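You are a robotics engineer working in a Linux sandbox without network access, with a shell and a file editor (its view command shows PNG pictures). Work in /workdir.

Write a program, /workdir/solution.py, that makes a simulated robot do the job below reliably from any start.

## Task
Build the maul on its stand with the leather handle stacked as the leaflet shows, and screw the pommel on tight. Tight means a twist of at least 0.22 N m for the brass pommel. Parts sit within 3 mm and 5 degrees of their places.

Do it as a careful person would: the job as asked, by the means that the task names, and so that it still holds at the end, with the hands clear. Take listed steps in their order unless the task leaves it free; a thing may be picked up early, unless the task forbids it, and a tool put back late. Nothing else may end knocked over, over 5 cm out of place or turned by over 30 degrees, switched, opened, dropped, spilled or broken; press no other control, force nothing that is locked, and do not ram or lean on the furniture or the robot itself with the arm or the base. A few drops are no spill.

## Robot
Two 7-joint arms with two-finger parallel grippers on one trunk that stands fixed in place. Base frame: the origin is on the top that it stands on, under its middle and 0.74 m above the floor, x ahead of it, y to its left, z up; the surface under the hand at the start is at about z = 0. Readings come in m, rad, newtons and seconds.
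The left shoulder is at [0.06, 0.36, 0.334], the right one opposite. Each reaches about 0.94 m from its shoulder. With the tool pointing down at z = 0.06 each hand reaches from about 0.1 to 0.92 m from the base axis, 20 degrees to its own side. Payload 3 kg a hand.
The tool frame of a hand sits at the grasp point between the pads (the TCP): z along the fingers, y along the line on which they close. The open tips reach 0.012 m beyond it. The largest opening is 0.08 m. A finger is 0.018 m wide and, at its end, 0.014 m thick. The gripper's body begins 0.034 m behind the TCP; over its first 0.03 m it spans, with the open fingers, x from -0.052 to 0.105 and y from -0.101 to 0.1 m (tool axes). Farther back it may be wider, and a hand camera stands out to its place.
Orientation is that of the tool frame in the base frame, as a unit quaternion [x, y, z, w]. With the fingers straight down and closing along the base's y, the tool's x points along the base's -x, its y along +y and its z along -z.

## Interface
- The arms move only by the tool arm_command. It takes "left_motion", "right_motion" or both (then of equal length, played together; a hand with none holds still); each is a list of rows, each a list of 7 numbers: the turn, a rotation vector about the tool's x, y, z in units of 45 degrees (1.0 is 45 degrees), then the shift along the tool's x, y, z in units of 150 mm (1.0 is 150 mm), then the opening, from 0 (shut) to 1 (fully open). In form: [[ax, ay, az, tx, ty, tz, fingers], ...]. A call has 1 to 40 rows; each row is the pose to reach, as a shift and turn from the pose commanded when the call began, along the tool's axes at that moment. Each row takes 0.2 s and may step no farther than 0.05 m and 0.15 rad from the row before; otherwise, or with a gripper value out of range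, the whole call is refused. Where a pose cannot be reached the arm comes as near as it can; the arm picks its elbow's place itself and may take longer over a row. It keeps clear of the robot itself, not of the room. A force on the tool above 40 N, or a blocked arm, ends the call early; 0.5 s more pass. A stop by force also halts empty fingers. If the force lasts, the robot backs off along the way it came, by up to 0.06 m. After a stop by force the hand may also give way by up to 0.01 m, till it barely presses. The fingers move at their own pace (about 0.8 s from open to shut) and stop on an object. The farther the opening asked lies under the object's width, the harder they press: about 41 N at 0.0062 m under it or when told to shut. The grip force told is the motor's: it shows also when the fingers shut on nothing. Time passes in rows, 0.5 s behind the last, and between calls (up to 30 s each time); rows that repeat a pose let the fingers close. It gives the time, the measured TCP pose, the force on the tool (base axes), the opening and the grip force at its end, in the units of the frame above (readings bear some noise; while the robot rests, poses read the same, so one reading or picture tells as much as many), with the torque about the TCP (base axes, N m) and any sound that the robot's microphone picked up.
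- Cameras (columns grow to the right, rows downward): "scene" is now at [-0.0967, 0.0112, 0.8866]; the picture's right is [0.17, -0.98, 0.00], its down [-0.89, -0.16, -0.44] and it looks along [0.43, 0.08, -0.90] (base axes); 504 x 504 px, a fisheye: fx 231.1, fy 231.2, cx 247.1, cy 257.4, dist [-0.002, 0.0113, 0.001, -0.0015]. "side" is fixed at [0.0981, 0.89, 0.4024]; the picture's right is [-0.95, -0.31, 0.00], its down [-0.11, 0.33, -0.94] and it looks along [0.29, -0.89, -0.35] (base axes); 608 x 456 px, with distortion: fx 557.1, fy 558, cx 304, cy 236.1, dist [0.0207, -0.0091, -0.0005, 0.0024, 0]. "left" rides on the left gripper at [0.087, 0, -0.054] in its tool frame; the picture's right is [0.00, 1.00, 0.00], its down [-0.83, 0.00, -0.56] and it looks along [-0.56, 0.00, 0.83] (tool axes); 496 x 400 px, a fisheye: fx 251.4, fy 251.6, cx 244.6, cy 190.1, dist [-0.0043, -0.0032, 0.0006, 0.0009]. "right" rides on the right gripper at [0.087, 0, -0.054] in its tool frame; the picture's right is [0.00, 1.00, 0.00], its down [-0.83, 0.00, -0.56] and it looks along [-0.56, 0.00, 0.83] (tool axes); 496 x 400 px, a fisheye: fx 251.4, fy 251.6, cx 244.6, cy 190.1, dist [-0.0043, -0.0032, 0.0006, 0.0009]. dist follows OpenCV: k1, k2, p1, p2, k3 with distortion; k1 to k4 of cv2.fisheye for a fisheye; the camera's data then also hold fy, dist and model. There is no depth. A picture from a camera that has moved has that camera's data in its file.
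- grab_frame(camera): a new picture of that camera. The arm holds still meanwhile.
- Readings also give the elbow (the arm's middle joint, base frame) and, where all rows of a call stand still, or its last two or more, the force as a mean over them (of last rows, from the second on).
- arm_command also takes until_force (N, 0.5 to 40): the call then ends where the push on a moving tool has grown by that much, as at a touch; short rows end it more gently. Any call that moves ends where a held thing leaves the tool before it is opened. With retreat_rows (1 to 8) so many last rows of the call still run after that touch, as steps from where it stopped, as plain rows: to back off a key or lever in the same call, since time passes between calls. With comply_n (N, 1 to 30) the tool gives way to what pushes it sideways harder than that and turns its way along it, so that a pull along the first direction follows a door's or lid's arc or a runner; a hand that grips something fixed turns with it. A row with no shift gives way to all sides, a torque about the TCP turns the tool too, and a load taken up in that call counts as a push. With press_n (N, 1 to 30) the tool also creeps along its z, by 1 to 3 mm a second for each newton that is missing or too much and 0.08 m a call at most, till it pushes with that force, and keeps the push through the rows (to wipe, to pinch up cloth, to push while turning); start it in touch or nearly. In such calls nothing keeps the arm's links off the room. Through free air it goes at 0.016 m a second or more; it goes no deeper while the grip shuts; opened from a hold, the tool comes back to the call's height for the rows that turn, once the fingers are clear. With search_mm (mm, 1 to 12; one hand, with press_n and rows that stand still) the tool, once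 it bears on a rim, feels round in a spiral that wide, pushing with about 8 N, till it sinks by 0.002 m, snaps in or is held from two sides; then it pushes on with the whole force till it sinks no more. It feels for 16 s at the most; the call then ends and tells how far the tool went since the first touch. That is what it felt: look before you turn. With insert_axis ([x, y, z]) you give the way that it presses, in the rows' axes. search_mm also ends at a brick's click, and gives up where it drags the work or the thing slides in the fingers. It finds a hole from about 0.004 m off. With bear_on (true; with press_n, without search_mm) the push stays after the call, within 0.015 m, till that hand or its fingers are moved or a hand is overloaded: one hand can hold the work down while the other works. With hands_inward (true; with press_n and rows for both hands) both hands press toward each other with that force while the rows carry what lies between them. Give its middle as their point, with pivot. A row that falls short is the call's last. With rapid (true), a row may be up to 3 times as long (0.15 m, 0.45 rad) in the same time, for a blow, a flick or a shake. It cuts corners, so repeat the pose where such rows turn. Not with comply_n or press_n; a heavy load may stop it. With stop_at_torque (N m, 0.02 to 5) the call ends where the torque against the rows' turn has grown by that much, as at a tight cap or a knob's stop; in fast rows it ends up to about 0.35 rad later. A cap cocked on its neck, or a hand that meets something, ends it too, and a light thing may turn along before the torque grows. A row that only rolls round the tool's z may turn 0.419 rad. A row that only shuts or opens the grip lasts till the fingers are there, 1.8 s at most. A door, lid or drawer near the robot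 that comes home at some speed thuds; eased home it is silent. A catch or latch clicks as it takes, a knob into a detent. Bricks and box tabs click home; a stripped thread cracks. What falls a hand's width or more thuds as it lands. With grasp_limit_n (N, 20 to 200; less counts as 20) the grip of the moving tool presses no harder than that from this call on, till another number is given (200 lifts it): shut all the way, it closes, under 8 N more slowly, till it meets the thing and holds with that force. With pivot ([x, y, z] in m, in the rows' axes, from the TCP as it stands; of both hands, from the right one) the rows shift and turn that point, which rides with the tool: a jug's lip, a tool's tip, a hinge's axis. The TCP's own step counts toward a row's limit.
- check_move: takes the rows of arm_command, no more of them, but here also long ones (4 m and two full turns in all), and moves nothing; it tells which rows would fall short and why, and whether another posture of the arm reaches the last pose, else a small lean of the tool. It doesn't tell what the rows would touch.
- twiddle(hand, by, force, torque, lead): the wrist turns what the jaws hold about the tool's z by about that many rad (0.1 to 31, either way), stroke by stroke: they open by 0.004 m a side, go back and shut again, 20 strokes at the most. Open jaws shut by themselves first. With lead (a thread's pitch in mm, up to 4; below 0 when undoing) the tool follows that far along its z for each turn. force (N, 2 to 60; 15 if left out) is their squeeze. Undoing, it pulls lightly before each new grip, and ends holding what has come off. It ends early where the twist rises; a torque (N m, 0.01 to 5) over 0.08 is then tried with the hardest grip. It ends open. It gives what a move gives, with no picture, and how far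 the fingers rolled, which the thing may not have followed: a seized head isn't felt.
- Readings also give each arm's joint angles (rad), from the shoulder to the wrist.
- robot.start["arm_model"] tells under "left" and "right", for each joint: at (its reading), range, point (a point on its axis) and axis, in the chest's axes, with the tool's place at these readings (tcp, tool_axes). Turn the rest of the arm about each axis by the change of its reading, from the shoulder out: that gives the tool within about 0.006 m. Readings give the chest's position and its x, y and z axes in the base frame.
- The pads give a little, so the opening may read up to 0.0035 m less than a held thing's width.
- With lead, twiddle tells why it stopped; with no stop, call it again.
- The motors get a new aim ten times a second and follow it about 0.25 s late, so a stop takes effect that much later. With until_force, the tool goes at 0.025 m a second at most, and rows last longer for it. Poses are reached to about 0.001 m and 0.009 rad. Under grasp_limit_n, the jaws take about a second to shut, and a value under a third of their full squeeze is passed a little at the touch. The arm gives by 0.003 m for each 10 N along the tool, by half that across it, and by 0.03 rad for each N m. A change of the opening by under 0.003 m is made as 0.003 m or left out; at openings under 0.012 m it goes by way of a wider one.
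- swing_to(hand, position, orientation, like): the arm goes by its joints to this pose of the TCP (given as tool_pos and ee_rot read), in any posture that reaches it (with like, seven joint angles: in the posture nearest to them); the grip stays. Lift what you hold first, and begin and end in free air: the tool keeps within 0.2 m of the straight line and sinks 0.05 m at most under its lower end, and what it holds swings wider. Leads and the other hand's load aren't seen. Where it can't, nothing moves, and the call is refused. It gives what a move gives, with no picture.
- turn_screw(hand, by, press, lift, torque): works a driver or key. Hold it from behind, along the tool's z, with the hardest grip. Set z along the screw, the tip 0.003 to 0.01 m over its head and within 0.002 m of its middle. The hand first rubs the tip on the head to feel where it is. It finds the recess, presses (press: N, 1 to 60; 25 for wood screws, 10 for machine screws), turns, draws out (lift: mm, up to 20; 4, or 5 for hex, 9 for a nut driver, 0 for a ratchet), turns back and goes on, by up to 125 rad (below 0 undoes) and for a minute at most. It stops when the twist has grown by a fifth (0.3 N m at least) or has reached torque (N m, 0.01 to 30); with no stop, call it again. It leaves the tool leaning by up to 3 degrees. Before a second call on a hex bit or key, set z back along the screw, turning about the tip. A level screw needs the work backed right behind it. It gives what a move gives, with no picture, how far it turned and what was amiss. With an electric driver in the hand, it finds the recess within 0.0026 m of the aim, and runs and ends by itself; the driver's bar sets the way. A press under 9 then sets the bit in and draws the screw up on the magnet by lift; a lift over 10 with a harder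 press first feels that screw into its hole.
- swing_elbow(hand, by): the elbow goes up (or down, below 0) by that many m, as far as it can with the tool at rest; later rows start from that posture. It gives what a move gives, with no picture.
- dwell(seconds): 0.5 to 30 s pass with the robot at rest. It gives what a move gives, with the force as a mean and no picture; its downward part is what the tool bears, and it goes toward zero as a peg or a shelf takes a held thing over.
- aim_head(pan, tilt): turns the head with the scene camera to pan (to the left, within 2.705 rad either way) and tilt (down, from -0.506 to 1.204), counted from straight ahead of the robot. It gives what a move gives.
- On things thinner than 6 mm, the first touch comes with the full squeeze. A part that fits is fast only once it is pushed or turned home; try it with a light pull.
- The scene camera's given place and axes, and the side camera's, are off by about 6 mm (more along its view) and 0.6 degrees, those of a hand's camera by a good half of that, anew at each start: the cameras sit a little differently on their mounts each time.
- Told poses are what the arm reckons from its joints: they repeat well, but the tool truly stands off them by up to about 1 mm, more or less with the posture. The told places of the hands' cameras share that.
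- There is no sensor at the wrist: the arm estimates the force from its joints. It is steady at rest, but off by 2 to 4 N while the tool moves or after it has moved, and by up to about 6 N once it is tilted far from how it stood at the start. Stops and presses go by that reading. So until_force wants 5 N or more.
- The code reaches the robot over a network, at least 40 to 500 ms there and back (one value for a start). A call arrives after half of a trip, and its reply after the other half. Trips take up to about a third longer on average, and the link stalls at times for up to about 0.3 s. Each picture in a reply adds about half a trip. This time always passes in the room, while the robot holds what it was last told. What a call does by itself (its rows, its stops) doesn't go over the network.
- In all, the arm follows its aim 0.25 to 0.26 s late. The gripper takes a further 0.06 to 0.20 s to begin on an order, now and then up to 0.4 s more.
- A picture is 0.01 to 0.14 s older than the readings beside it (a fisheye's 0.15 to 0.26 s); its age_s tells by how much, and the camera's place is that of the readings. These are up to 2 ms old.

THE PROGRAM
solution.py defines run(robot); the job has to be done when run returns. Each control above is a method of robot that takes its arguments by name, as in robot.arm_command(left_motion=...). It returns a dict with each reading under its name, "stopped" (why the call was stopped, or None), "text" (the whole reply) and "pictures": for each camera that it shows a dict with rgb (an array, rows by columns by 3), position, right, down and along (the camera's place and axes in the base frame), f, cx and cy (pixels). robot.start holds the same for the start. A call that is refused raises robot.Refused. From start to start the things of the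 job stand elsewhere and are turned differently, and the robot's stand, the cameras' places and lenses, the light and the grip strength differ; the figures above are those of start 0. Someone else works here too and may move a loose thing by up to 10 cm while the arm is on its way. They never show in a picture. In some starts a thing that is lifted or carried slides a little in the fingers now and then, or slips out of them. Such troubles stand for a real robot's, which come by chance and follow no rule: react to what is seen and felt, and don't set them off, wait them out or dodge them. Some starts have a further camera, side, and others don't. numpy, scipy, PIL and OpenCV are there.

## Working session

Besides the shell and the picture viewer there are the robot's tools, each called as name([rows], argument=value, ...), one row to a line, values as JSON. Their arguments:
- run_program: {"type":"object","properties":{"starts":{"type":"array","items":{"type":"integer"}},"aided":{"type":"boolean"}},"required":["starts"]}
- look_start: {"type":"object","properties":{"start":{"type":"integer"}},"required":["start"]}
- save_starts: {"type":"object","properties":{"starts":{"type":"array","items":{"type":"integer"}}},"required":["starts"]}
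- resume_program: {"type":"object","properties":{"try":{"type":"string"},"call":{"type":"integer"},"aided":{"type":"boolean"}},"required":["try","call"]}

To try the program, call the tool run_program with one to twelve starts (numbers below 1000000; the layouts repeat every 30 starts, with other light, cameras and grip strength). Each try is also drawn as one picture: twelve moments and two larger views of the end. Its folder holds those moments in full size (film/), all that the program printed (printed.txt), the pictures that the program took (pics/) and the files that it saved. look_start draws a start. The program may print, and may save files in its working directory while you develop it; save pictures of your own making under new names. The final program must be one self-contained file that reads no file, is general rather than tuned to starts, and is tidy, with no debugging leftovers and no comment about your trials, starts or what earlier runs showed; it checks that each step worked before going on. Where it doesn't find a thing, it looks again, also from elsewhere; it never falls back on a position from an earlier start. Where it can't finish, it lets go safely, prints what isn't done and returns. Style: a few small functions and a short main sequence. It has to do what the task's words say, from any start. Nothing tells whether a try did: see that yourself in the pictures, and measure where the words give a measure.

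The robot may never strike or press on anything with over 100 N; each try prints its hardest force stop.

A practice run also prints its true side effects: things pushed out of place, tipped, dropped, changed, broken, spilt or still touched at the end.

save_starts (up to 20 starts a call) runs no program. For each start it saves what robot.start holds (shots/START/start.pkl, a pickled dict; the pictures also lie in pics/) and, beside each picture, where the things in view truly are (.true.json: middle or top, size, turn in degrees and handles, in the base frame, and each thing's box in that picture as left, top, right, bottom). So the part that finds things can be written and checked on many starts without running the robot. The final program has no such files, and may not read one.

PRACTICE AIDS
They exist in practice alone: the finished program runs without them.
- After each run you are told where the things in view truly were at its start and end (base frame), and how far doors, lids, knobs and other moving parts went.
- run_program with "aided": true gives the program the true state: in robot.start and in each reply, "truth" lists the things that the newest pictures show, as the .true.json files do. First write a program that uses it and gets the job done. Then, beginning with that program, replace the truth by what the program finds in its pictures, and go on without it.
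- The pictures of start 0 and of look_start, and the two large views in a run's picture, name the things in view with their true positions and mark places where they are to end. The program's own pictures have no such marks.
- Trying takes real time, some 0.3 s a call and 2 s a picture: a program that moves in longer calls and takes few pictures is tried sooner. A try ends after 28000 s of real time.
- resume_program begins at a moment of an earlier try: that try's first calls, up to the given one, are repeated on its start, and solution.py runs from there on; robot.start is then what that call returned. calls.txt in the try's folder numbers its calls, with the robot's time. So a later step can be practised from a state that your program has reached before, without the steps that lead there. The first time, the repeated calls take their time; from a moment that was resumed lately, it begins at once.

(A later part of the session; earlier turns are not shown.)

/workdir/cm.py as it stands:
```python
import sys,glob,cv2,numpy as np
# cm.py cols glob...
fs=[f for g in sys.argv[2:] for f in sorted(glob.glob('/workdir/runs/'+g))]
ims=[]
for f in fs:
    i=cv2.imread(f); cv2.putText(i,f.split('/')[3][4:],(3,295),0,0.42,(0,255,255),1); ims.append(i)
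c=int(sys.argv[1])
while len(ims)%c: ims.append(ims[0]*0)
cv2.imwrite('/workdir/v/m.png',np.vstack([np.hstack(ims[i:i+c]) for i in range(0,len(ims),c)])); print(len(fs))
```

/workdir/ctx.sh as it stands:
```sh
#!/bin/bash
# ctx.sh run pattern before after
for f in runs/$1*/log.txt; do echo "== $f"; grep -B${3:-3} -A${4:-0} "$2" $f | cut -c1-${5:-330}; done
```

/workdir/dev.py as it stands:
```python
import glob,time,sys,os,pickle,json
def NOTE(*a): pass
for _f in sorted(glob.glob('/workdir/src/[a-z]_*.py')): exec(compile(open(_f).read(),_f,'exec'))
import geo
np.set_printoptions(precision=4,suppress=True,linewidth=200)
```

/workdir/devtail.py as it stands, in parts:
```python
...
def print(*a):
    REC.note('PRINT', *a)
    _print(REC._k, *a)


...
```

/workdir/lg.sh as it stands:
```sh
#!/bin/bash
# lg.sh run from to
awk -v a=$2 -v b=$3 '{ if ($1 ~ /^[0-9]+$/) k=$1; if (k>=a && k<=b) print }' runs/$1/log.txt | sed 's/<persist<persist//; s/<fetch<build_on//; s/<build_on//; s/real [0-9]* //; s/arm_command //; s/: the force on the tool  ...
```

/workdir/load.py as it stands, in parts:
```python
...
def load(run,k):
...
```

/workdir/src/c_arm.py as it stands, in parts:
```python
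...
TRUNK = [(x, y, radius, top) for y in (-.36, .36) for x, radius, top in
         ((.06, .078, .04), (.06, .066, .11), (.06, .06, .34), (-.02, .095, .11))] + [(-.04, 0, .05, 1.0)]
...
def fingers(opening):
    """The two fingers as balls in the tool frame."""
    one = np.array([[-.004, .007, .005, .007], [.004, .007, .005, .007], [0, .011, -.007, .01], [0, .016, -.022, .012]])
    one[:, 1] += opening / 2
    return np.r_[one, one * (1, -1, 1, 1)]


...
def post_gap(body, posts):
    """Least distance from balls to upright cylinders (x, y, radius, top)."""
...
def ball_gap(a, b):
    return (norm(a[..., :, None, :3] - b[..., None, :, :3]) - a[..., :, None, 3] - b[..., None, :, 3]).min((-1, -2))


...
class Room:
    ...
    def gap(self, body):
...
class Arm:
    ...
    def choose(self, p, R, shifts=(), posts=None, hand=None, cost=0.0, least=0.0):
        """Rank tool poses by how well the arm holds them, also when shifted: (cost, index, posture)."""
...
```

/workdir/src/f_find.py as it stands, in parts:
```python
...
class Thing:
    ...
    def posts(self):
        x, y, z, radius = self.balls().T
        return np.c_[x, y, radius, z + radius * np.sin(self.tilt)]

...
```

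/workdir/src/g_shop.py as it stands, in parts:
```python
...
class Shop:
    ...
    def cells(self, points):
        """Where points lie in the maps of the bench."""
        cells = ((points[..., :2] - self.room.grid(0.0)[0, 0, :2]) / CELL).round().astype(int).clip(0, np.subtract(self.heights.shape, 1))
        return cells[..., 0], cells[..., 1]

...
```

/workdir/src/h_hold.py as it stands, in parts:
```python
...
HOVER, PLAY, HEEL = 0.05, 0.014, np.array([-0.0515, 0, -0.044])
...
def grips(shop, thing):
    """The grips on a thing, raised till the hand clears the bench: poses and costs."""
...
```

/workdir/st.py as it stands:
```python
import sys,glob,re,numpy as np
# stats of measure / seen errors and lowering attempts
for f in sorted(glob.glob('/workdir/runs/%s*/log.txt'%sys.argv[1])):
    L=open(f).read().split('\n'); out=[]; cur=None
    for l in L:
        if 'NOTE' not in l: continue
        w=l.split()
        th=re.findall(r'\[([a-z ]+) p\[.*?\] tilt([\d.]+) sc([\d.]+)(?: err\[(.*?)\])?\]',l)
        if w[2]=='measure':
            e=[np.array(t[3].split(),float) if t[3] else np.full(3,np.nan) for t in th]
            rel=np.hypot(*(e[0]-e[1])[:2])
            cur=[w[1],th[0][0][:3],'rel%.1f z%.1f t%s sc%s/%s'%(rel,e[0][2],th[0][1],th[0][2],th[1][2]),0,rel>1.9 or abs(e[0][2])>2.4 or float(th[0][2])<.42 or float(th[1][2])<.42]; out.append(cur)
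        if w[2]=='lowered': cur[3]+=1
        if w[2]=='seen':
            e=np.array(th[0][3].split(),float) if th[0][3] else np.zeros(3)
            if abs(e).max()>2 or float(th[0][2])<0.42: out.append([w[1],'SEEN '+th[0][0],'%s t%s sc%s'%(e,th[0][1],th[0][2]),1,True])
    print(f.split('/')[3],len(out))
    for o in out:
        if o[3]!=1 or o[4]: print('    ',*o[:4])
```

View /workdir/v/m.png

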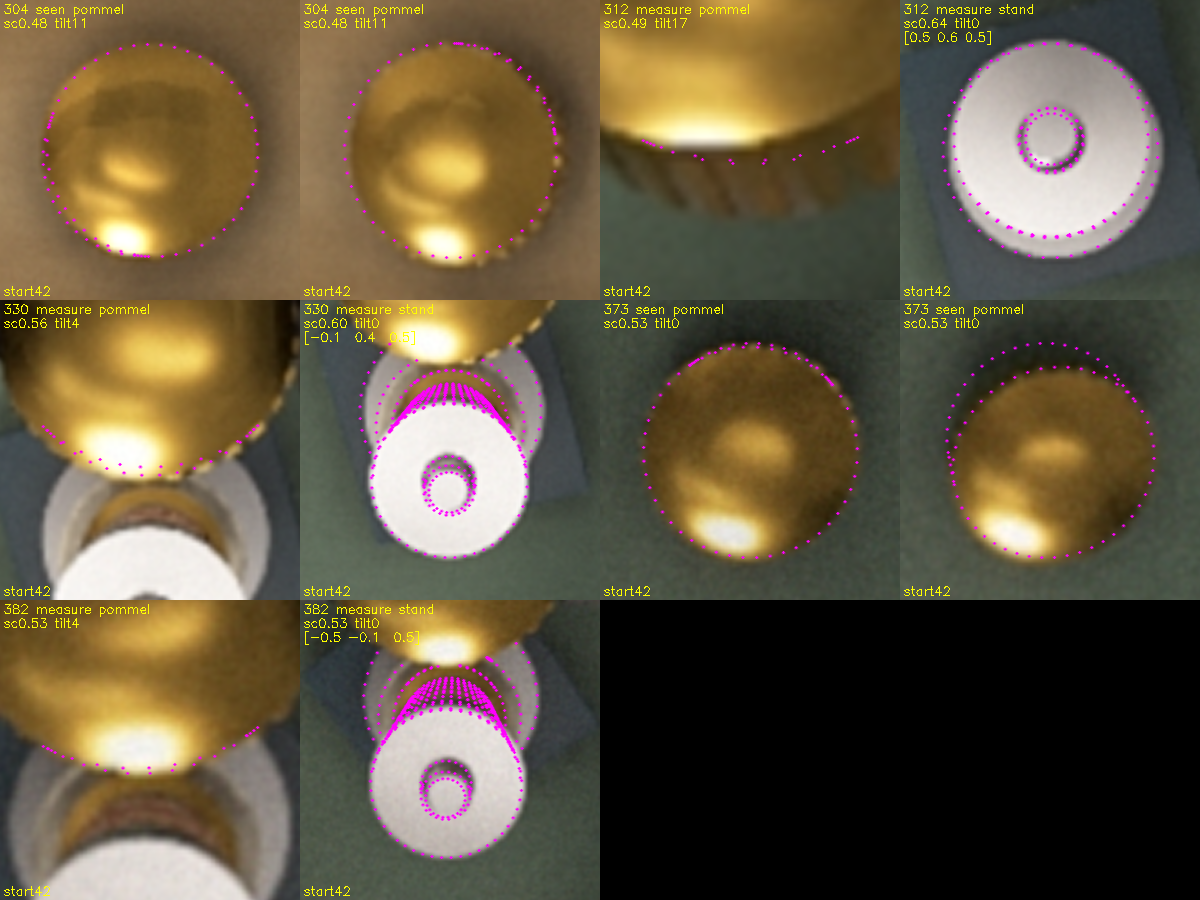

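```bash
cd /workdir && grep -h "pommel" runs/024_start42/log.txt | grep NOTE | grep -v lowered | cut -c1-220; for r in 36 37 39 41 43 48; do echo == $r; grep -h "pommel\|stroke" runs/024_start$r/log.txt | grep NOTE | grep -v "top\|prior" | cut -c1-150; done
```

```text
   NOTE 304 seen pommel [pommel p[ 0.3112 -0.2009  0.0089] tilt11.4 sc0.48] [pommel p[ 0.3091 -0.2047  0.0083] tilt0.1 sc0.82] 0.457
   NOTE 312 measure right [pommel p[0.3511 0.0286 0.2415] tilt16.7 sc0.49] [stand p[0.2995 0.0224 0.    ] tilt0.0 sc0.64 err[0.5 0.6 0.5]]
   NOTE 312 prior [pommel p[0.3455 0.0279 0.2399] tilt0.1 sc0.82]
   NOTE 330 measure right [pommel p[0.3437 0.0261 0.2416] tilt3.8 sc0.56] [stand p[0.3001 0.0226 0.    ] tilt0.0 sc0.60 err[-0.1  0.4  0.5]]
   NOTE 330 prior [pommel p[0.3459 0.0263 0.2394] tilt0.2 sc0.49]
   NOTE 373 seen pommel [pommel p[0.1403 0.1372 0.0017] tilt0.1 sc0.53] [pommel p[0.1393 0.1358 0.0005] tilt0.2 sc0.88] 0.49
   NOTE 382 measure left [pommel p[0.3443 0.0113 0.2414] tilt4.4 sc0.53] [stand p[0.3005 0.0231 0.    ] tilt0.0 sc0.53 err[-0.5 -0.1  0.5]]
   NOTE 382 prior [pommel p[0.3455 0.0111 0.2402] tilt0.1 sc0.88]
   NOTE 401 measure left [pommel p[ 0.3127 -0.0216  0.2393] tilt0.5 sc0.56] [stand p[0.2996 0.0206 0.    ] tilt0.0 sc0.51 err[0.4 2.4 0.5]]
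   NOTE 401 prior [pommel p[ 0.3125 -0.0214  0.2394] tilt0.1 sc0.53]
   NOTE 444 seen pommel [pommel p[0.4999 0.3769 0.0014] tilt0.3 sc0.54] [pommel p[ 0.4998  0.3761 -0.0001] tilt0.1 sc0.84] 0.525
   NOTE 452 measure left [pommel p[0.3485 0.031  0.2411] tilt5.1 sc0.53] [stand p[0.2999 0.0219 0.    ] tilt0.0 sc0.54 err[0.1 1.1 0.5]]
   NOTE 452 prior [pommel p[0.3459 0.0305 0.2398] tilt0.3 sc0.84]
   NOTE 470 measure left [pommel p[ 0.2966 -0.0244  0.2393] tilt0.9 sc0.51] [stand p[0.3    0.0222 0.    ] tilt0.0 sc0.53 err[-0.   0.8  0.5]]
   NOTE 470 prior [pommel p[ 0.2965 -0.0238  0.2393] tilt0.4 sc0.53]
== 36
   NOTE 331 seen pommel [pommel p[ 0.4005 -0.2349  0.0086] tilt0.2 sc0.46] [pommel p[ 0.4001 -0.2354  0.009 ] tilt0.2 sc0.79] 0.408
   NOTE 339 measure right [pommel p[0.3973 0.1002 0.2383] tilt3.3 sc0.55] [stand p[0.3521 0.0812 0.    ] tilt0.0 sc0.58 err[ 0.9 -1.2  0.5]]
   NOTE 342 lowered pommel [  0.328   0.151 217.068] [ 1.3 -0.3 -1.9]
   NOTE 351 pommel [pommel p[0.3513 0.0818 0.2207] tilt1.4 sc0.53]
   NOTE 355 stroke 4.064 False 21.2 [0.351 0.081 0.234]
   NOTE 359 stroke 3.999 False 20.8 [0.352 0.081 0.232]
   NOTE 363 stroke 3.993 False 21.3 [0.351 0.081 0.232]
   NOTE 367 stroke 4.007 False 21.1 [0.351 0.081 0.23 ]
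   NOTE 371 stroke 2.495 True 20.8 [0.352 0.082 0.23 ]
   NOTE 375 stroke 0.296 True 21.5 [0.352 0.082 0.23 ]
   NOTE 379 stroke 0.37 True 21.0 [0.353 0.082 0.23 ]
== 37
   NOTE 333 seen pommel [pommel p[ 0.4246 -0.3621  0.0087] tilt0.3 sc0.52] [pommel p[ 0.4242 -0.3633  0.009 ] tilt0.2 sc0.85] 0.486
   NOTE 341 measure right [pommel p[0.3723 0.0781 0.2405] tilt0.5 sc0.54] [stand p[0.3253 0.0686 0.    ] tilt0.0 sc0.59 err[-0.3  1.4  0.5]]
   NOTE 344 lowered pommel [  0.259   0.798 218.769] [ 0.2 -3.8 -2.6]
   NOTE 353 pommel [pommel p[0.3231 0.0714 0.2213] tilt0.1 sc0.60]
   NOTE 357 stroke 3.873 False 32.1 [0.323 0.071 0.235]
   NOTE 361 stroke 3.804 False 31.8 [0.323 0.071 0.234]
   NOTE 365 stroke 3.806 False 31.9 [0.323 0.071 0.232]
   NOTE 369 stroke 3.81 False 31.5 [0.323 0.071 0.231]
   NOTE 373 stroke 3.257 True 30.9 [0.324 0.071 0.231]
   NOTE 377 stroke 0.391 True 31.1 [0.324 0.072 0.232]
   NOTE 381 stroke 0.263 True 32.2 [0.324 0.072 0.232]
== 39
   NOTE 334 seen pommel [pommel p[ 0.3968 -0.0993  0.0093] tilt0.2 sc0.50] [pommel p[ 0.3939 -0.1005  0.0102] tilt0.1 sc0.78] 0.478
   NOTE 342 measure right [pommel p[0.3364 0.0855 0.2392] tilt3.2 sc0.52] [stand p[0.2978 0.0554 0.    ] tilt0.0 sc0.52 err[1.2 1.6 0.5]]
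   NOTE 345 lowered pommel [  0.389   0.244 224.61 ] [ 0.1 -1.5  1.2]
   NOTE 347 lowered pommel [  2.389  -0.156 224.41 ] [ 0.  -1.4  1.1]
   NOTE 349 lowered pommel [  1.989   2.444 218.31 ] [-0.5 -1.   0.5]
   NOTE 357 pommel [pommel p[0.2985 0.0568 0.2199] tilt0.8 sc0.55]
   NOTE 361 stroke 3.807 False 41.3 [0.298 0.056 0.233]
   NOTE 365 stroke 3.398 False 40.5 [0.298 0.056 0.232]
   NOTE 369 stroke 3.387 False 41.1 [0.299 0.056 0.231]
   NOTE 373 stroke 3.396 False 41.1 [0.299 0.056 0.231]
   NOTE 377 stroke 3.314 True 40.5 [0.299 0.056 0.229]
   NOTE 381 stroke 0.47 True 41.0 [0.3   0.057 0.229]
   NOTE 385 stroke 0.398 True 40.3 [0.3   0.056 0.229]
== 41
   NOTE 300 seen pommel [pommel p[ 0.4049 -0.2994  0.0086] tilt0.2 sc0.44] [pommel p[ 0.404  -0.3007  0.0098] tilt0.1 sc0.74] 0.4
   NOTE 307 measure right [pommel p[0.355  0.0177 0.2381] tilt3.4 sc0.54] [stand p[0.3065 0.0293 0.    ] tilt0.0 sc0.54 err[ 0.5 -0.3  0.5]]
   NOTE 310 lowered pommel [  0.246  -0.22  216.734] [-0.2  0.6 -2.8]
   NOTE 318 pommel [pommel p[0.3049 0.0286 0.2195] tilt0.6 sc0.58]
   NOTE 322 stroke 4.239 False 40.6 [0.304 0.029 0.232]
   NOTE 326 stroke 4.166 False 40.7 [0.305 0.028 0.232]
   NOTE 330 stroke 4.143 False 41.3 [0.304 0.03  0.231]
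   NOTE 334 stroke 4.147 False 41.0 [0.305 0.029 0.23 ]
   NOTE 338 stroke 2.286 True 39.6 [0.305 0.03  0.23 ]
   NOTE 342 stroke 0.733 True 41.4 [0.305 0.03  0.229]
   NOTE 346 stroke 0.288 True 41.3 [0.304 0.03  0.229]
== 43
   NOTE 337 seen pommel [pommel p[ 0.3184 -0.162   0.0089] tilt15.7 sc0.53] [pommel p[ 0.3173 -0.1656  0.0087] tilt0.0 sc0.76] 0.488
   NOTE 345 measure right [pommel p[0.4156 0.0192 0.2398] tilt0.3 sc0.47] [stand p[0.3704 0.0219 0.    ] tilt0.0 sc0.66 err[-0.4  1.1  0.5]]
   NOTE 348 lowered pommel [ -0.388   0.406 225.652] [ 3.1  2.1 -1. ]
   NOTE 350 lowered pommel [  2.912   0.706 222.052] [ 1.6  1.4 -0.8]
   NOTE 352 lowered pommel [  1.512   1.806 221.852] [ 3.5 -0.3  0.9]
   NOTE 354 lowered pommel [ -1.288   2.506 226.052] [2.9 0.  1.4]
   NOTE 356 lowered pommel [ -2.388  -0.094 226.352] [ 1.2 -0.3 -0.5]
   NOTE 358 lowered pommel [ -0.488  -2.094 226.452] [ 2.3 -0.1  1. ]
   NOTE 360 lowered pommel [  0.912  -2.394 225.852] [ 3.5 -0.1 -0.4]
   NOTE 363 measure right [pommel p[0.4164 0.0173 0.2407] tilt0.4 sc0.48] [stand p[0.3705 0.0222 0.    ] tilt0.0 sc0.68 err[-0.5  0.8  0.5]]
   NOTE 366 lowered pommel [  0.143   1.011 222.6  ] [ 2.2  1.  -1.2]
   NOTE 368 lowered pommel [  2.843   0.411 225.9  ] [ 2.8  0.5 -1.1]
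   NOTE 370 lowered pommel [  0.943   2.211 220.5  ] [3.6 0.8 0.8]
   NOTE 379 pommel [pommel p[0.3687 0.0234 0.2215] tilt0.8 sc0.58]
   NOTE 383 stroke 4.147 False 40.0 [0.369 0.023 0.235]
   NOTE 387 stroke 4.152 False 39.9 [0.368 0.023 0.233]
   NOTE 391 stroke 4.15 False 39.7 [0.369 0.024 0.232]
   NOTE 395 stroke 4.161 False 40.1 [0.369 0.024 0.231]
   NOTE 399 stroke 3.053 True 39.7 [0.369 0.023 0.232]
   NOTE 403 stroke 0.347 True 39.9 [0.37  0.024 0.232]
   NOTE 407 stroke 0.545 True 40.3 [0.37  0.024 0.232]
== 48
   NOTE 329 seen pommel [pommel p[ 0.4427 -0.203   0.0081] tilt27.5 sc0.48] [pommel p[ 0.4419 -0.2042  0.0078] tilt24.9 sc0.77] 0.461
   NOTE 334 seen pommel [pommel p[ 0.4431 -0.2034  0.0078] tilt29.3 sc0.56] [pommel p[ 0.4427 -0.203   0.0081] tilt27.5 sc0.77] 0.52
   NOTE 342 measure right [pommel p[0.3273 0.1151 0.2387] tilt0.6 sc0.55] [stand p[0.3097 0.0715 0.    ] tilt0.0 sc0.56 err[ 1.3 -0.5  0.5]]
   NOTE 345 lowered pommel [  0.193   0.613 218.752] [-1.8  0.   1.8]
   NOTE 354 pommel [pommel p[0.309  0.0711 0.2212] tilt0.9 sc0.57]
   NOTE 358 stroke 3.967 False 24.4 [0.31  0.072 0.234]
   NOTE 362 stroke 3.859 False 24.0 [0.31  0.071 0.233]
   NOTE 366 stroke 3.853 False 24.0 [0.31  0.071 0.232]
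   NOTE 370 stroke 0.796 True 24.0 [0.31  0.071 0.232]
   NOTE 374 stroke 3.986 False 24.7 [0.311 0.071 0.231]
   NOTE 378 stroke 1.707 True 23.8 [0.31  0.072 0.23 ]
   NOTE 382 stroke 0.649 True 23.0 [0.311 0.072 0.23 ]
```

```bash
cd /workdir && python cm.py 6 '024_start48/crops/32[9]_seen*' '024_start48/crops/334_seen*' '024_start48/crops/342_measure_00*' '024_start48/crops/354_pommel*' '024_start43/crops/337_seen*' '024_start43/crops/345_measure_00*' '024_start43/crops/379_pommel*' '024_start39/crops/334_seen*' '024_start39/crops/342_measure_00*' '024_start36/crops/331_seen*' '024_start36/crops/351_pommel_00*'; cat load.py data.py rec.py
```

```text
18
from dry import *
def load(run,k):
    n=int(run.split('start')[1]); f=Fake(geo.start(n%30)); S=f.shop=Shop(f)
    s=pickle.load(open(f'runs/{run}/state/{k:03d}.pkl','rb'))
    T=lambda d:None if d is None else Thing(**{k:v for k,v in d.items() if k in Thing.__dataclass_fields__})
    S.room=Room(**s['room']); S.maul=T(s['maul']); S.loose=[T(t) for t in s['loose']]
    for key in s:
        if key not in('room','maul','loose','arms'): setattr(S,key,s[key])
    for a,(o,h,m) in zip(S.arms,s['arms']): a.opening,a.held,a.mount=o,T(h),m
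    with open(f'runs/{run}/all.pkl','rb') as fh:
        while True:
            try: kk,name,tag,kw,r=pickle.load(fh)
            except EOFError: break
            if kk>k: break
            S.readings.update(r)
    return f,S
from dev import *
BASES=np.concatenate([balls((.06,.36,.0),(.06,.36,.34),6,.085),balls((.06,-.36,.0),(.06,-.36,.34),6,.085),balls((-.04,0,0),(-.04,0,.4),8,.06)])
def recs(run): 
    out=[]
    for f in sorted(glob.glob(f'/workdir/runs/{run}/rec/*.pkl')):
        d=pickle.load(open(f,'rb')); d['k']=int(f[-7:-4]); out.append(d)
    return out
def toolpose(d): return np.array(d['read'][d['side']+'_tool_pos']),Rotation.from_quat(d['read'][d['side']+'_ee_rot']).as_matrix()
def view(d,mount=np.zeros(6)):
    p,R=toolpose(d); v=View(d['pic'],np.r_[placed(fingers(d['read'][d['side']+'_width']+0.004)*(1,1,1,1.35),p,R),BASES]).mounted(mount)
    g=plane(np.arange(0,0.7,0.01),np.arange(-0.55,0.6,0.01),0).reshape(-1,3); v.mat=mat_colour(v.colours(g[v.shows(g)])); return v
def roomof(run): return find_room(View(geo.start(num(run)%30)['pictures']['scene']))
def things(s): return json.load(open(sorted(glob.glob(f'/workdir/shots/{s%30}/pics/*scene*.true.json'))[0]))['things']
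RUNS=[os.path.basename(r) for r in sorted(glob.glob('/workdir/runs/01[01]_*'))]
def num(run): return int(run.split('start')[1])
def crop(v,shape,p,R,size=60,k=5,label=''):
    pts,n=contour(v,shape,p,R); uv=v.project(p+pts@R.T); 
    if len(uv): c=(uv.min(0)+uv.max(0))/2; size=max(np.ptp(uv,axis=0).max()*0.65,20)
    else: c=v.project(p); size=40
    k=150/size; M=np.array([[-k,0,150+k*c[0]],[0,-k,150+k*c[1]]])
    im=cv2.warpAffine(v.picture['rgb'],M,(300,300),flags=cv2.INTER_CUBIC)
    for u in uv: cv2.circle(im,tuple(((M@[*u,1])*16).astype(int).tolist()),14,(255,0,255),-1,cv2.LINE_AA,4)
    for i,l in enumerate(label.split('\n')): cv2.putText(im,l,(3,13+14*i),0,0.42,(255,255,0),1)
    return im
def sheet(ims,cols=6,name='m'):
    ims=list(ims)
    while len(ims)%cols: ims.append(ims[0]*0)
    geo.save(name,np.vstack([np.hstack(ims[i:i+cols]) for i in range(0,len(ims),cols)]))
import time,sys,os,pickle
import numpy as np
class Rec:
    """dev wrapper: limits calls and real time, logs calls, stores pictures with readings and truth"""
    def __init__(s, robot, calls=600, seconds=900):
        s._r, s._n, s._t0, s._t = robot, calls, time.time(), time.time()+seconds
        s.start, s.Refused, s.last, s._k = robot.start, robot.Refused, dict(robot.start), 0
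        s.things=robot.start.get('truth',[])
        s._log=open('log.txt','w'); s._all=open('all.pkl','wb'); os.makedirs('rec',exist_ok=True)
    def note(s,*a): print(*a,file=s._log,flush=True)
    def __getattr__(s, name):
        def f(**kw):
            s._n -= 1; s._k+=1
            if s._n < 0 or time.time() > s._t: raise SystemExit('guard')
            fr=sys._getframe(1); names=[]
            while fr and fr.f_code.co_name!='run': names.append(fr.f_code.co_name); fr=fr.f_back
            tag='<'.join(n for n in names if n not in('call','<listcomp>','<lambda>','<genexpr>'))
            t=time.time()
            try: r=getattr(s._r, name)(**kw)
            except s.Refused as e:
                s.note(s._k,name,tag,'REFUSED',e); s._k-=1; raise
            s.last.update({k:v for k,v in r.items() if k!='pictures'})
            if 'truth' in r: s.things=r['truth']
            pickle.dump((s._k,name,tag,kw,{k:v for k,v in r.items() if k not in('pictures','truth')}),s._all); s._all.flush()
            side=kw.get('hand') or kw.get('camera') or ('left' if 'left_motion' in kw else 'right')
            if name=='grab_frame':
                pickle.dump(dict(pic=r['pictures'][side],tag=tag,side=side,read={k:v for k,v in s.last.items() if k not in('pictures','text')}),open('rec/%03d.pkl'%s._k,'wb'))
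                s.note(s._k,'PIC',side,tag)
            else:
                ex=[l for l in r['text'].split('\n') if not l.startswith(('left_','right_','chest','head pan','time:','left joints','right joints'))]
                g=lambda k:r.get(side+'_'+k)
                s.note(s._k,'t=%s'%r.get('time'),'real %.0f'%(time.time()-s._t0),name,side,tag,g('tool_pos'),'w',g('width'),'F',g('contact_force'),'q',g('joint angles') if name=='swing_to' else '',('OFF',np.round(kw['like'],2).tolist()) if 'like' in kw and abs(np.subtract(kw['like'],g('joint angles'))).max()>0.15 else '',{k:v for k,v in kw.items() if 'motion' not in k and k not in('hand','position','like','orientation')} or '',' | '.join(ex)[:400])
            return r
        return f
```

View /workdir/v/m.png

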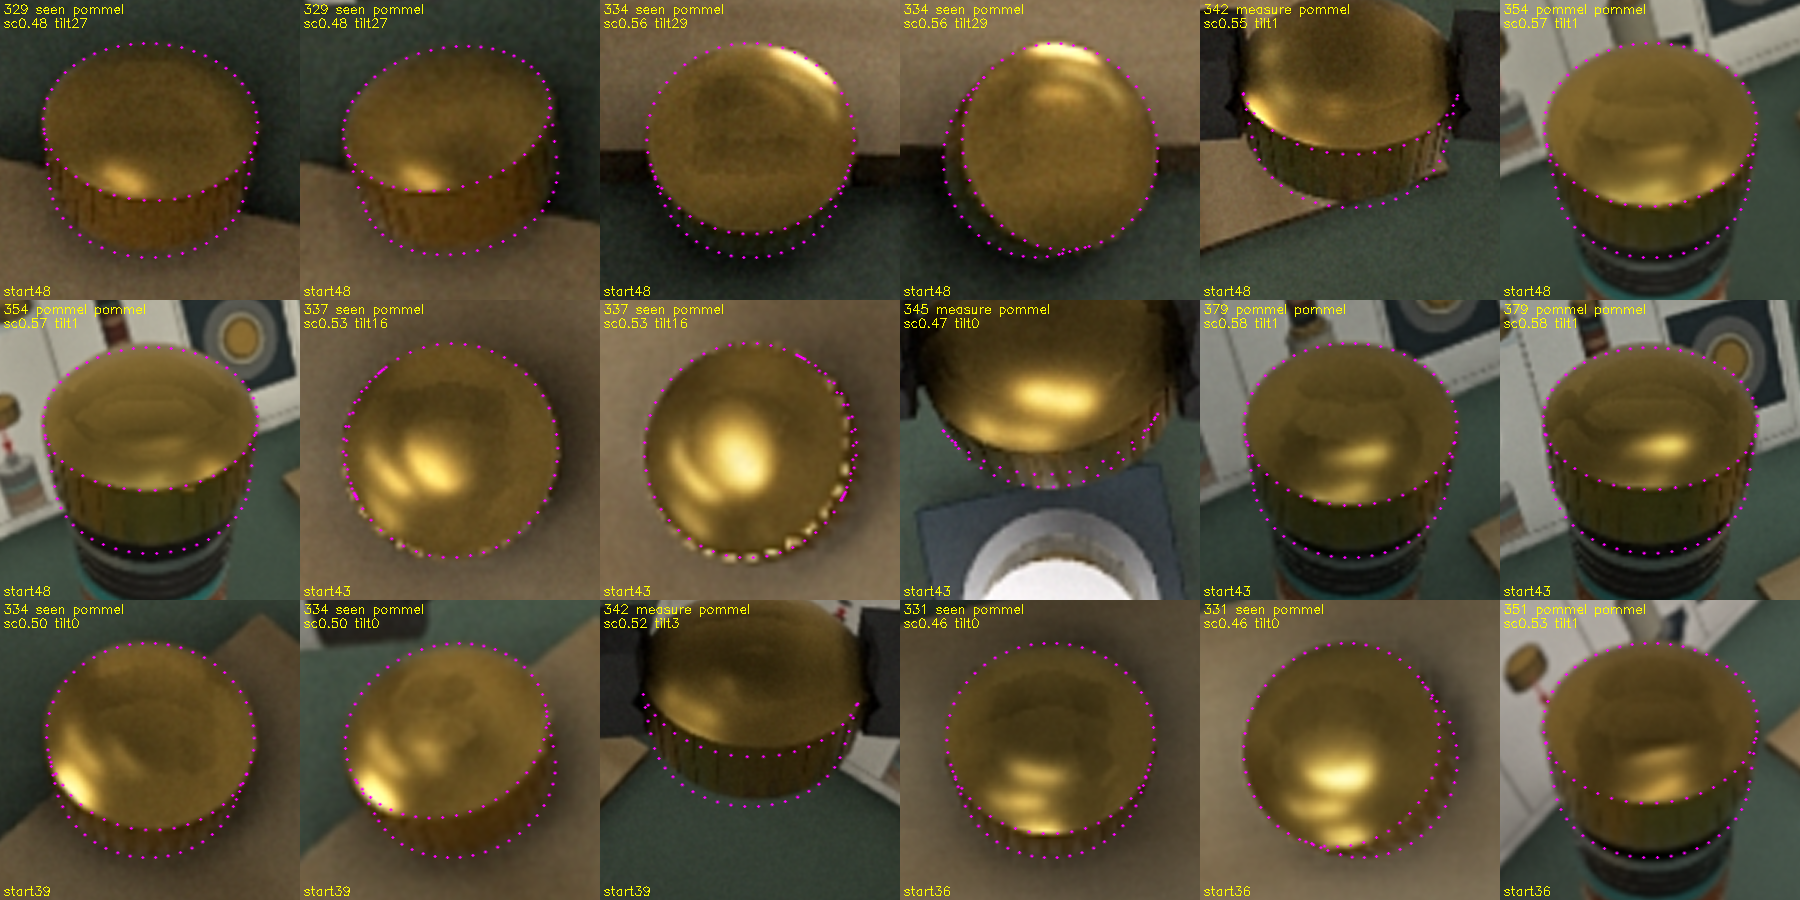

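```bash
cd /workdir && grep "lowered pommel" runs/024_start42/log.txt | cut -c1-70 | tail -28; ./lg.sh 024_start42 484 490 230; ./lg.sh 024_start45 200 226 250
```

```text
   NOTE 385 lowered pommel [  0.283  -0.296 222.152] [-1.1  0.6  0.6]
   NOTE 387 lowered pommel [  2.183   0.004 221.952] [-3.3  1.2  1.5]
   NOTE 389 lowered pommel [  1.383   2.704 228.252] [-2.4  1.5  1.3]
   NOTE 391 lowered pommel [ -1.317   1.604 228.052] [-2.3  1.8  0.7]
   NOTE 393 lowered pommel [ -2.417   0.304 228.052] [-2.1  2.2  0.8]
   NOTE 395 lowered pommel [ -0.817  -1.596 222.352] [-0.6  1.7  1.1]
   NOTE 397 lowered pommel [  1.083  -1.896 222.352] [-2.7  1.6  1.9]
   NOTE 404 lowered pommel [  0.677   0.004 222.079] [-2.7  2.4 -1.3]
   NOTE 406 lowered pommel [  2.077   0.204 222.179] [-4.7  3.  -0.1]
   NOTE 408 lowered pommel [  1.477   1.704 222.479] [-5.1  1.6 -0.9]
   NOTE 410 lowered pommel [ -1.423   1.804 222.579] [-4.3  1.7 -8.1]
   NOTE 412 lowered pommel [ -1.723   0.704 222.679] [-2.8  2.5 -5.2]
   NOTE 414 lowered pommel [ -1.323  -1.996 228.979] [-2.3  1.4 -3.8]
   NOTE 416 lowered pommel [  0.777  -2.796 228.879] [-3.   1.1 -3.7]
   NOTE 455 lowered pommel [  1.048   0.045 222.821] [-1.   2.8  1.7]
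   NOTE 457 lowered pommel [  2.248  -0.255 222.821] [-2.5  2.8  0.4]
   NOTE 459 lowered pommel [  1.748   1.845 222.621] [-2.7  1.6  1.1]
   NOTE 461 lowered pommel [ -0.952   2.245 228.221] [-2.2  2.   0.8]
   NOTE 463 lowered pommel [ -2.652   0.045 228.321] [-2.4  1.9  1.6]
   NOTE 465 lowered pommel [ -1.652  -2.055 228.221] [-2.1  2.2  2.4]
   NOTE 467 lowered pommel [  1.548  -2.755 227.721] [-1.9  2.2  2. ]
   NOTE 473 lowered pommel [  0.213  -0.678 221.54 ] [-1.2  1.9  1.1]
   NOTE 475 lowered pommel [  2.313   0.322 221.84 ] [-3.   1.3  1.1]
   NOTE 477 lowered pommel [  2.113   1.622 227.54 ] [-0.6  0.9  0.5]
   NOTE 479 lowered pommel [ -1.787   2.522 227.74 ] [-2.3  2.   0.5]
   NOTE 481 lowered pommel [ -2.187  -0.078 227.34 ] [-2.   2.5 -1.1]
   NOTE 483 lowered pommel [ -0.987  -2.278 221.84 ] [-2.6  2.5  0.9]
   NOTE 485 lowered pommel [  0.813  -2.378 221.84 ] [-2.2  2.6  0.5]
484 t=710.9 left move<put_on [0.3009, 0.0226, 0.2434] w 0.0357 F [-2.6, 1.7, -2.3] q    
485 t=712.9 left move<put_on [0.301, 0.0221, 0.2342] w 0.0357 F [-2.2, 2.6, 0.5] q   {'until_force': 6} stopped in row 7 (left hand)
   NOTE 485 lowered pommel [  0.813  -2.378 221.84 ] [-2.2  2.6  0.5]
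486 t=713.9 left move<reach<put_on [0.3003, 0.0248, 0.2525] w 0.0357 F [-2.7, 1.0, -1.7] q    
PRINT the pommel does not go on; trying again
487 t=715.0 left move<let_go [0.3002, 0.0249, 0.2924] w 0.0357 F [-2.6, 3.0, -1.6] q    
PRINT the left arm cannot get there
PRINT giving up. Not done: pommel, tightening the pommel
488 t=716.9 left move<let_go [0.3, 0.025, 0.3319] w 0.0357 F [-1.6, 1.3, -1.4] q    
PRINT the left arm cannot get there
200 t=352.7 right grip<pick [0.3305, -0.4396, 0.0257] w 0.0319 F [-0.6, 0.6, 0.3] q    
201 t=354.0 right move<lift_out<pick [0.3436, -0.4319, 0.0517] w 0.0319 F [-0.9, 1.0, -0.6] q    
202 t=355.6 right move<lift_out<pick [0.3433, -0.432, 0.1122] w 0.0319 F [-0.4, 0.7, 0.4] q    
203 t=358.2 swing_to right swing<take_up<present<put_on [0.3761, -0.0979, 0.2493] w 0.0319 F [-0.4, -0.5, 0.5] q [0.278, -0.192, 0.222, 2.512, 0.614, 1.103, 0.848]   
204 PIC right look<measure<put_on
   NOTE 204 measure right [red spacer p[ 0.3764 -0.0981  0.24  ] tilt0.2 sc0.58 err[-1.4  0.1  0.5]] [stand p[ 0.3429 -0.0698  0.    ] tilt0.0 sc0.67 err[-0.9  0.8  0.5]]
   NOTE 204 prior [red spacer p[ 0.3763 -0.098   0.2401] tilt0.1 sc0.84 err[-1.3  0.1  0.4]]
205 t=359.9 right move<reach<put_on [0.3428, -0.0698, 0.2491] w 0.0319 F [-0.3, 0.2, -0.3] q    
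206 t=360.9 right move<put_on [0.3428, -0.0698, 0.2403] w 0.0319 F [-1.6, 0.5, -0.7] q    
207 t=366.0 right move<put_on [0.343, -0.0697, 0.2006] w 0.0319 F [-0.6, -0.7, 0.1] q   {'until_force': 6} 
   NOTE 207 lowered red spacer [  0.326  -0.099 191.324] [-0.6 -0.7  0.1]
208 t=367.3 right grip [0.3429, -0.0697, 0.2007] w 0.0528 F [-0.6, -0.4, -0.1] q    
209 t=368.8 right move<reach [0.343, -0.07, 0.2744] w 0.0528 F [0.2, -0.6, -0.5] q    
210 PIC right look
   NOTE 210 top red spacer 0.4337011 31.136736 red
STEP 210 build_on natural disc
PRINT the right arm cannot get there; trying again
211 t=370.3 right move<raise_hands<let_go [0.3429, -0.0697, 0.2849] w 0.0528 F [-0.8, 0.2, -1.2] q    
212 t=372.4 swing_to right swing<raise_hands<let_go [0.43, -0.3244, 0.4237] w 0.0528 F [0.6, -0.4, -1.5] q [-0.168, -0.401, 0.208, 2.197, 0.091, 1.637, 0.005]   
213 t=374.0 swing_to left swing<take_up<look_at<survey [0.5001, 0.3259, 0.3097] w 0.0532 F [-0.4, -0.4, 0.3] q [0.147, -0.159, -0.031, 2.274, -0.105, 1.257, -0.365]   
214 PIC left look<look_at<survey
215 t=376.0 swing_to left swing<take_up<look_at<survey [0.4157, 0.385, 0.2846] w 0.0532 F [-1.0, -0.9, -0.4] q [-0.377, -0.127, 0.382, 2.309, -0.115, 1.578, -0.237]   
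216 PIC left look<look_at<survey
217 t=377.9 swing_to left swing<take_up<look_at<survey [0.3612, 0.1259, 0.3038] w 0.0532 F [-0.6, 0.4, 0.0] q [0.077, -0.264, 0.447, 2.367, 0.318, 1.428, 0.377]   
218 PIC left look<look_at<survey
219 t=379.7 swing_to left swing<take_up<look_at<survey [0.4298, 0.3241, 0.4244] w 0.0532 F [-0.6, -0.7, 0.0] q [-0.162, -0.401, 0.206, 2.197, 0.089, 1.637, 0.005]   
220 t=381.4 swing_to right swing<take_up<look_at<survey [0.3902, -0.3175, 0.2855] w 0.0528 F [0.0, -0.1, 0.5] q [0.024, -0.307, 0.321, 2.51, -0.328, 1.433, -0.614]   
221 PIC right look<look_at<survey
222 t=383.8 swing_to right swing<take_up<look_at<survey [0.2292, -0.1242, 0.3036] w 0.0528 F [0.0, -0.4, 0.5] q [0.564, -0.546, 0.22, 2.63, 0.307, 1.464, 0.368]   
223 PIC right look<look_at<survey
224 t=385.6 swing_to right swing<take_up<look_at<survey [0.4002, -0.1619, 0.3092] w 0.0528 F [0.1, -0.7, -0.3] q [0.162, -0.311, 0.318, 2.41, 0.154, 1.279, 0.124]   
225 PIC right look<look_at<survey
PRINT the right arm cannot get there; trying again
226 t=392.3 swing_to right swing<raise_hands<let_go [0.4302, -0.3239, 0.424] w 0.0528 F [-0.3, 0.4, -0.9] q [-0.166, -0.4, 0.209, 2.196, 0.091, 1.639, 0.007]   
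```

```bash
cd /workdir && ./ctx.sh 024 "slipped" 4 0 200; python st.py 024
```

```text
== runs/024_start36/log.txt
== runs/024_start37/log.txt
70 t=130.0 real 218 arm_command left move<reach<pick<fetch<build_on<persist<persist [0.4007, 0.2475, 0.0537] w 0.056 F [-2.6, -0.5, -0.4] q    
71 t=132.0 real 219 arm_command left move<reach<pick<fetch<build_on<persist<persist [0.3933, 0.2455, 0.0245] w 0.056 F [-0.9, 0.7, -1.3] q   {'until_force': 8} 
72 t=133.5 real 220 arm_command left grip<pick<fetch<build_on<persist<persist [0.3933, 0.2454, 0.0245] w 0.0404 F [-1.0, 0.4, -1.2] q    
73 t=134.8 real 222 arm_command left move<lift_out<pick<fetch<build_on<persist<persist [0.4008, 0.2482, 0.054] w 0.0136 F [-1.7, -0.5, -1.4] q    stopped in row 3 (left hand): the held thing left the 
PRINT the bolster slipped out of the fingers; trying again
== runs/024_start39/log.txt
72 t=140.2 real 230 arm_command left move<reach<pick<fetch<build_on<persist<persist [0.2538, 0.5327, 0.0202] w 0.0557 F [-0.5, -0.2, 1.0] q   {'until_force': 8} 
73 t=141.9 real 231 arm_command left grip<pick<fetch<build_on<persist<persist [0.2538, 0.5328, 0.0202] w 0.0406 F [-0.1, -0.2, 1.1] q    
74 t=143.1 real 232 arm_command left move<lift_out<pick<fetch<build_on<persist<persist [0.2577, 0.5353, 0.0499] w 0.0406 F [0.6, 0.0, -2.4] q    
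75 t=144.4 real 233 arm_command left move<lift_out<pick<fetch<build_on<persist<persist [0.2575, 0.536, 0.1081] w 0.0022 F [-0.1, -1.0, -0.9] q    stopped in row 4 (left hand): the held thing left the 
PRINT the bolster slipped out of the fingers; trying again
== runs/024_start41/log.txt
== runs/024_start42/log.txt
== runs/024_start43/log.txt
258 t=418.1 real 490 arm_command right move<reach<pick<fetch<build_on<persist<persist [0.3293, -0.2709, 0.0255] w 0.0473 F [3.4, 0.3, 1.6] q   {'until_force': 8} 
259 t=419.1 real 490 arm_command right grip<pick<fetch<build_on<persist<persist [0.3293, -0.2709, 0.0255] w 0.0311 F [3.2, 0.3, 1.7] q    
260 t=420.5 real 491 arm_command right move<lift_out<pick<fetch<build_on<persist<persist [0.3444, -0.2751, 0.0521] w 0.0311 F [1.1, -0.6, -2.0] q    
261 t=421.7 real 492 arm_command right move<lift_out<pick<fetch<build_on<persist<persist [0.3438, -0.2747, 0.0958] w 0.0 F [1.7, 1.0, -1.9] q    stopped in row 4 (right hand): the held thing left the 
PRINT the turquoise spacer slipped out of the fingers; trying again
== runs/024_start45/log.txt
== runs/024_start48/log.txt
144 t=248.8 real 320 arm_command left move<reach<pick<fetch<build_on<persist<persist [0.2791, 0.2637, 0.0486] w 0.0468 F [2.9, -1.0, -0.6] q    
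145 t=250.8 real 321 arm_command left move<reach<pick<fetch<build_on<persist<persist [0.2605, 0.2691, 0.0264] w 0.0468 F [1.7, -0.8, -0.4] q   {'until_force': 8} 
146 t=252.3 real 322 arm_command left grip<pick<fetch<build_on<persist<persist [0.2605, 0.2691, 0.0264] w 0.0312 F [1.7, -1.0, -0.1] q    
147 t=253.8 real 323 arm_command left move<lift_out<pick<fetch<build_on<persist<persist [0.2785, 0.264, 0.05] w 0.0 F [1.9, -0.8, 0.3] q    stopped in row 4 (left hand): the held thing left the tool; 
PRINT the natural disc slipped out of the fingers; trying again
024_start36 16
     80 hea rel3.3 z-0.3 t0.6 sc0.64/0.61 1
     116 bla rel2.6 z0.0 t0.4 sc0.58/0.70 1
     135 tur rel2.3 z-0.0 t0.4 sc0.49/0.59 1
     172 nat rel2.1 z1.5 t0.2 sc0.58/0.56 1
     264 tan rel2.5 z-0.0 t0.4 sc0.52/0.55 1
024_start37 18
     35 SEEN rod [ 1.1 -0.5 -2.2] t0.4 sc0.46 1
     42 rod rel1.7 z-2.5 t0.2 sc0.52/0.75 1
     135 tur rel1.9 z-1.3 t0.4 sc0.48/0.59 1
     145 SEEN tan disc [58.5  8.1  0.5] t0.2 sc0.33 1
024_start39 17
     115 SEEN black disc [ 1.3 -0.3  0.3] t0.1 sc0.34 1
     196 red rel2.1 z-0.9 t0.0 sc0.54/0.54 1
     215 tan rel2.7 z0.5 t0.3 sc0.53/0.51 1
     251 nat rel2.3 z-0.5 t1.0 sc0.53/0.57 1
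     342 pom relnan znan t3.2 sc0.52/0.52 3
024_start41 17
     88 SEEN black disc [-0.4 -0.6 -3.1] t19.3 sc0.55 1
     95 bla rel2.0 z-2.0 t0.5 sc0.59/0.64 1
     236 tan rel0.9 z2.5 t0.8 sc0.54/0.59 1
024_start42 21
     312 pom relnan znan t16.7 sc0.49/0.64 7
     330 pom relnan znan t3.8 sc0.56/0.60 7
     382 pom relnan znan t4.4 sc0.53/0.53 7
     401 pom relnan znan t0.5 sc0.56/0.51 7
     452 pom relnan znan t5.1 sc0.53/0.54 7
     470 pom relnan znan t0.9 sc0.51/0.53 7
024_start43 18
     35 SEEN rod [-0.3 -0.8 -2.3] t0.4 sc0.50 1
     289 tur rel1.9 z1.2 t0.0 sc0.53/0.68 1
     345 pom relnan znan t0.3 sc0.47/0.66 7
     363 pom relnan znan t0.4 sc0.48/0.68 3
024_start45 10
     151 nat rel2.3 z-1.0 t1.2 sc0.62/0.62 1
024_start48 16
     265 tan rel2.2 z2.0 t0.8 sc0.59/0.55 1
```

```bash
cd /workdir && ls runs/024_start42/state | tail -3; cat > q1.py <<'EOF'
from load import *
f,S=load('024_start42',299)
th=[t for t in S.loose if t.kind=='pommel'][0]; print(th.p,th.tilt)
p,R,c=grips(S,th); print(np.unique(p[:,2].round(4)))
x,y=S.cells(th.p); print((S.heights[x-20:x+21:3,y-20:y+21:3]*1e3).round())
f,S=load('024_start45',210)
print(S.room)
th=[t for t in S.loose if t.kind=='natural disc'][0]; print(th.p,th.tilt, S.room.gap(np.r_[th.p,0][None]))
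print([(t.kind,t.p.round(3)) for t in S.loose])
p,R,c=grips(S,th); print(len(p))
def terms(arm,q,posts,hand):
    body=arm.body(q,hand)
    return np.array([S.room.gap(body[3:])-0.012,(body[:,2]-body[:,3]).min(),post_gap(body[6:],TRUNK)-0.039,ball_gap(body[:6],body[11:])-0.015,ball_gap(body[3:],arm.other.body(arm.other.rest))-0.02,post_gap(body[6:],posts)-0.004]).round(3)
for arm in S.arms:
    ch=arm.choose(p,R,[],S.posts(th),fingers(th.width+PLAY),least=-0.05)
    for c,k,q in ch[:5]: print(arm.side,round(c,2),np.degrees(np.arccos(-R[k,2,2])).round(),terms(arm,q,S.posts(th),fingers(th.width+PLAY)))
EOF
python q1.py; ./lg.sh 024_start42 299 306 200
```

```text
263.pkl
280.pkl
299.pkl
[ 0.3091 -0.2047  0.0083] 0.0015245118607589915
[0.023  0.0231 0.0249 0.025  0.0257 0.0258 0.0259 0.026  0.0278 0.0279 0.028 ]
[[9. 9. 9. 9. 9. 9. 9. 9. 9. 9. 9. 9. 9. 9.]
 [9. 9. 9. 9. 9. 9. 9. 9. 9. 9. 9. 9. 9. 9.]
 [9. 9. 9. 9. 9. 9. 9. 9. 9. 9. 9. 9. 9. 9.]
 [9. 9. 9. 9. 9. 9. 9. 9. 9. 9. 9. 9. 9. 9.]
 [9. 9. 9. 9. 9. 9. 9. 9. 9. 9. 9. 9. 9. 9.]
 [9. 9. 9. 9. 9. 9. 9. 9. 9. 9. 9. 9. 9. 9.]
 [9. 9. 9. 9. 9. 9. 9. 9. 9. 9. 9. 9. 9. 9.]
 [9. 9. 9. 9. 9. 9. 9. 9. 9. 9. 9. 9. 9. 9.]
 [9. 9. 9. 9. 9. 9. 9. 9. 9. 9. 9. 9. 9. 9.]
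 [9. 9. 9. 9. 9. 9. 9. 9. 9. 9. 9. 9. 9. 9.]
 [9. 9. 9. 9. 9. 9. 9. 9. 9. 9. 9. 9. 9. 9.]
 [9. 9. 9. 9. 9. 9. 9. 9. 9. 9. 9. 9. 9. 9.]
 [9. 9. 9. 9. 9. 9. 9. 9. 9. 9. 9. 9. 9. 9.]
 [9. 9. 9. 9. 9. 9. 9. 9. 9. 9. 9. 9. 9. 9.]]
Room(far=np.float64(0.728), right=np.float64(-0.6419999999999997), left=np.float64(0.5460000000000014), leaflet=array([ 0.4919, -0.1178,  0.    ]), leaflet_yaw=np.float64(-0.03490658503988659))
[ 0.4606 -0.3496  0.0004] 0.0008161643934628354 0.02752038471552683
[('turquoise spacer', array([ 0.33 , -0.37 ,  0.017])), ('pommel', array([ 0.356, -0.251,  0.009])), ('washer', array([ 0.26 , -0.3  ,  0.017])), ('natural disc', array([ 0.461, -0.35 ,  0.   ])), ('tan disc', array([0.244, 0.428, 0.011])), ('black disc', array([ 0.244, -0.411,  0.008]))]
29
left 1.83 40.0 [0.005 0.004 0.019 0.252 0.104 0.028]
left 1.85 48.0 [0.008 0.006 0.047 0.258 0.097 0.019]
left 2.01 40.0 [0.005 0.004 0.065 0.256 0.093 0.028]
left 2.08 48.0 [0.001 0.006 0.012 0.26  0.106 0.03 ]
left 2.11 48.0 [ 0.008  0.006 -0.     0.254  0.088  0.019]
right 1.54 0.0 [-0.002  0.002  0.152  0.149  0.452  0.034]
right 1.54 0.0 [-0.002  0.002  0.153  0.14   0.466  0.034]
right 1.55 0.0 [-0.002  0.002  0.153  0.159  0.439  0.034]
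right 1.56 0.0 [-0.002  0.002  0.146  0.131  0.481  0.034]
right 1.59 0.0 [-0.002  0.002  0.154  0.169  0.427  0.034]
299 PIC right look
   NOTE 299 top washer 0.45448005 16.729961 steel
STEP 299 build_on pommel
300 t=467.6 swing_to right swing<take_up<approach<pick [0.3673, -0.0784, 0.2397] w 0.0531 F [1.2, 0.9, -0.8] q [0.648, 0.169, -0.017, 2.096, 0.225, 1.602, 0.353]   
301 t=469.2 swing_to right swing<take_up<approach<pick [0.3643, -0.25, 0.099] w 0.0531 F [1.2, 0.1, -1.2] q [0.461, 0.108, -0.171, 2.616, 0.201, 0.935, 0.126]   
302 PIC right look<approach<pick
303 t=471.5 right move<reach<approach<pick [0.3335, -0.2049, 0.0696] w 0.076 F [1.0, -0.2, 0.2] q    
304 PIC right look<approach<pick
   NOTE 304 seen pommel [pommel p[ 0.3112 -0.2009  0.0089] tilt11.4 sc0.48] [pommel p[ 0.3091 -0.2047  0.0083] tilt0.1 sc0.82] 0.457
305 t=473.2 right move<reach<pick [0.3234, -0.2108, 0.0587] w 0.05 F [0.6, 0.0, 0.8] q    
306 t=475.4 right move<reach<pick [0.3092, -0.2048, 0.0333] w 0.05 F [1.1, -1.4, 0.5] q   {'until_force': 8} 
```

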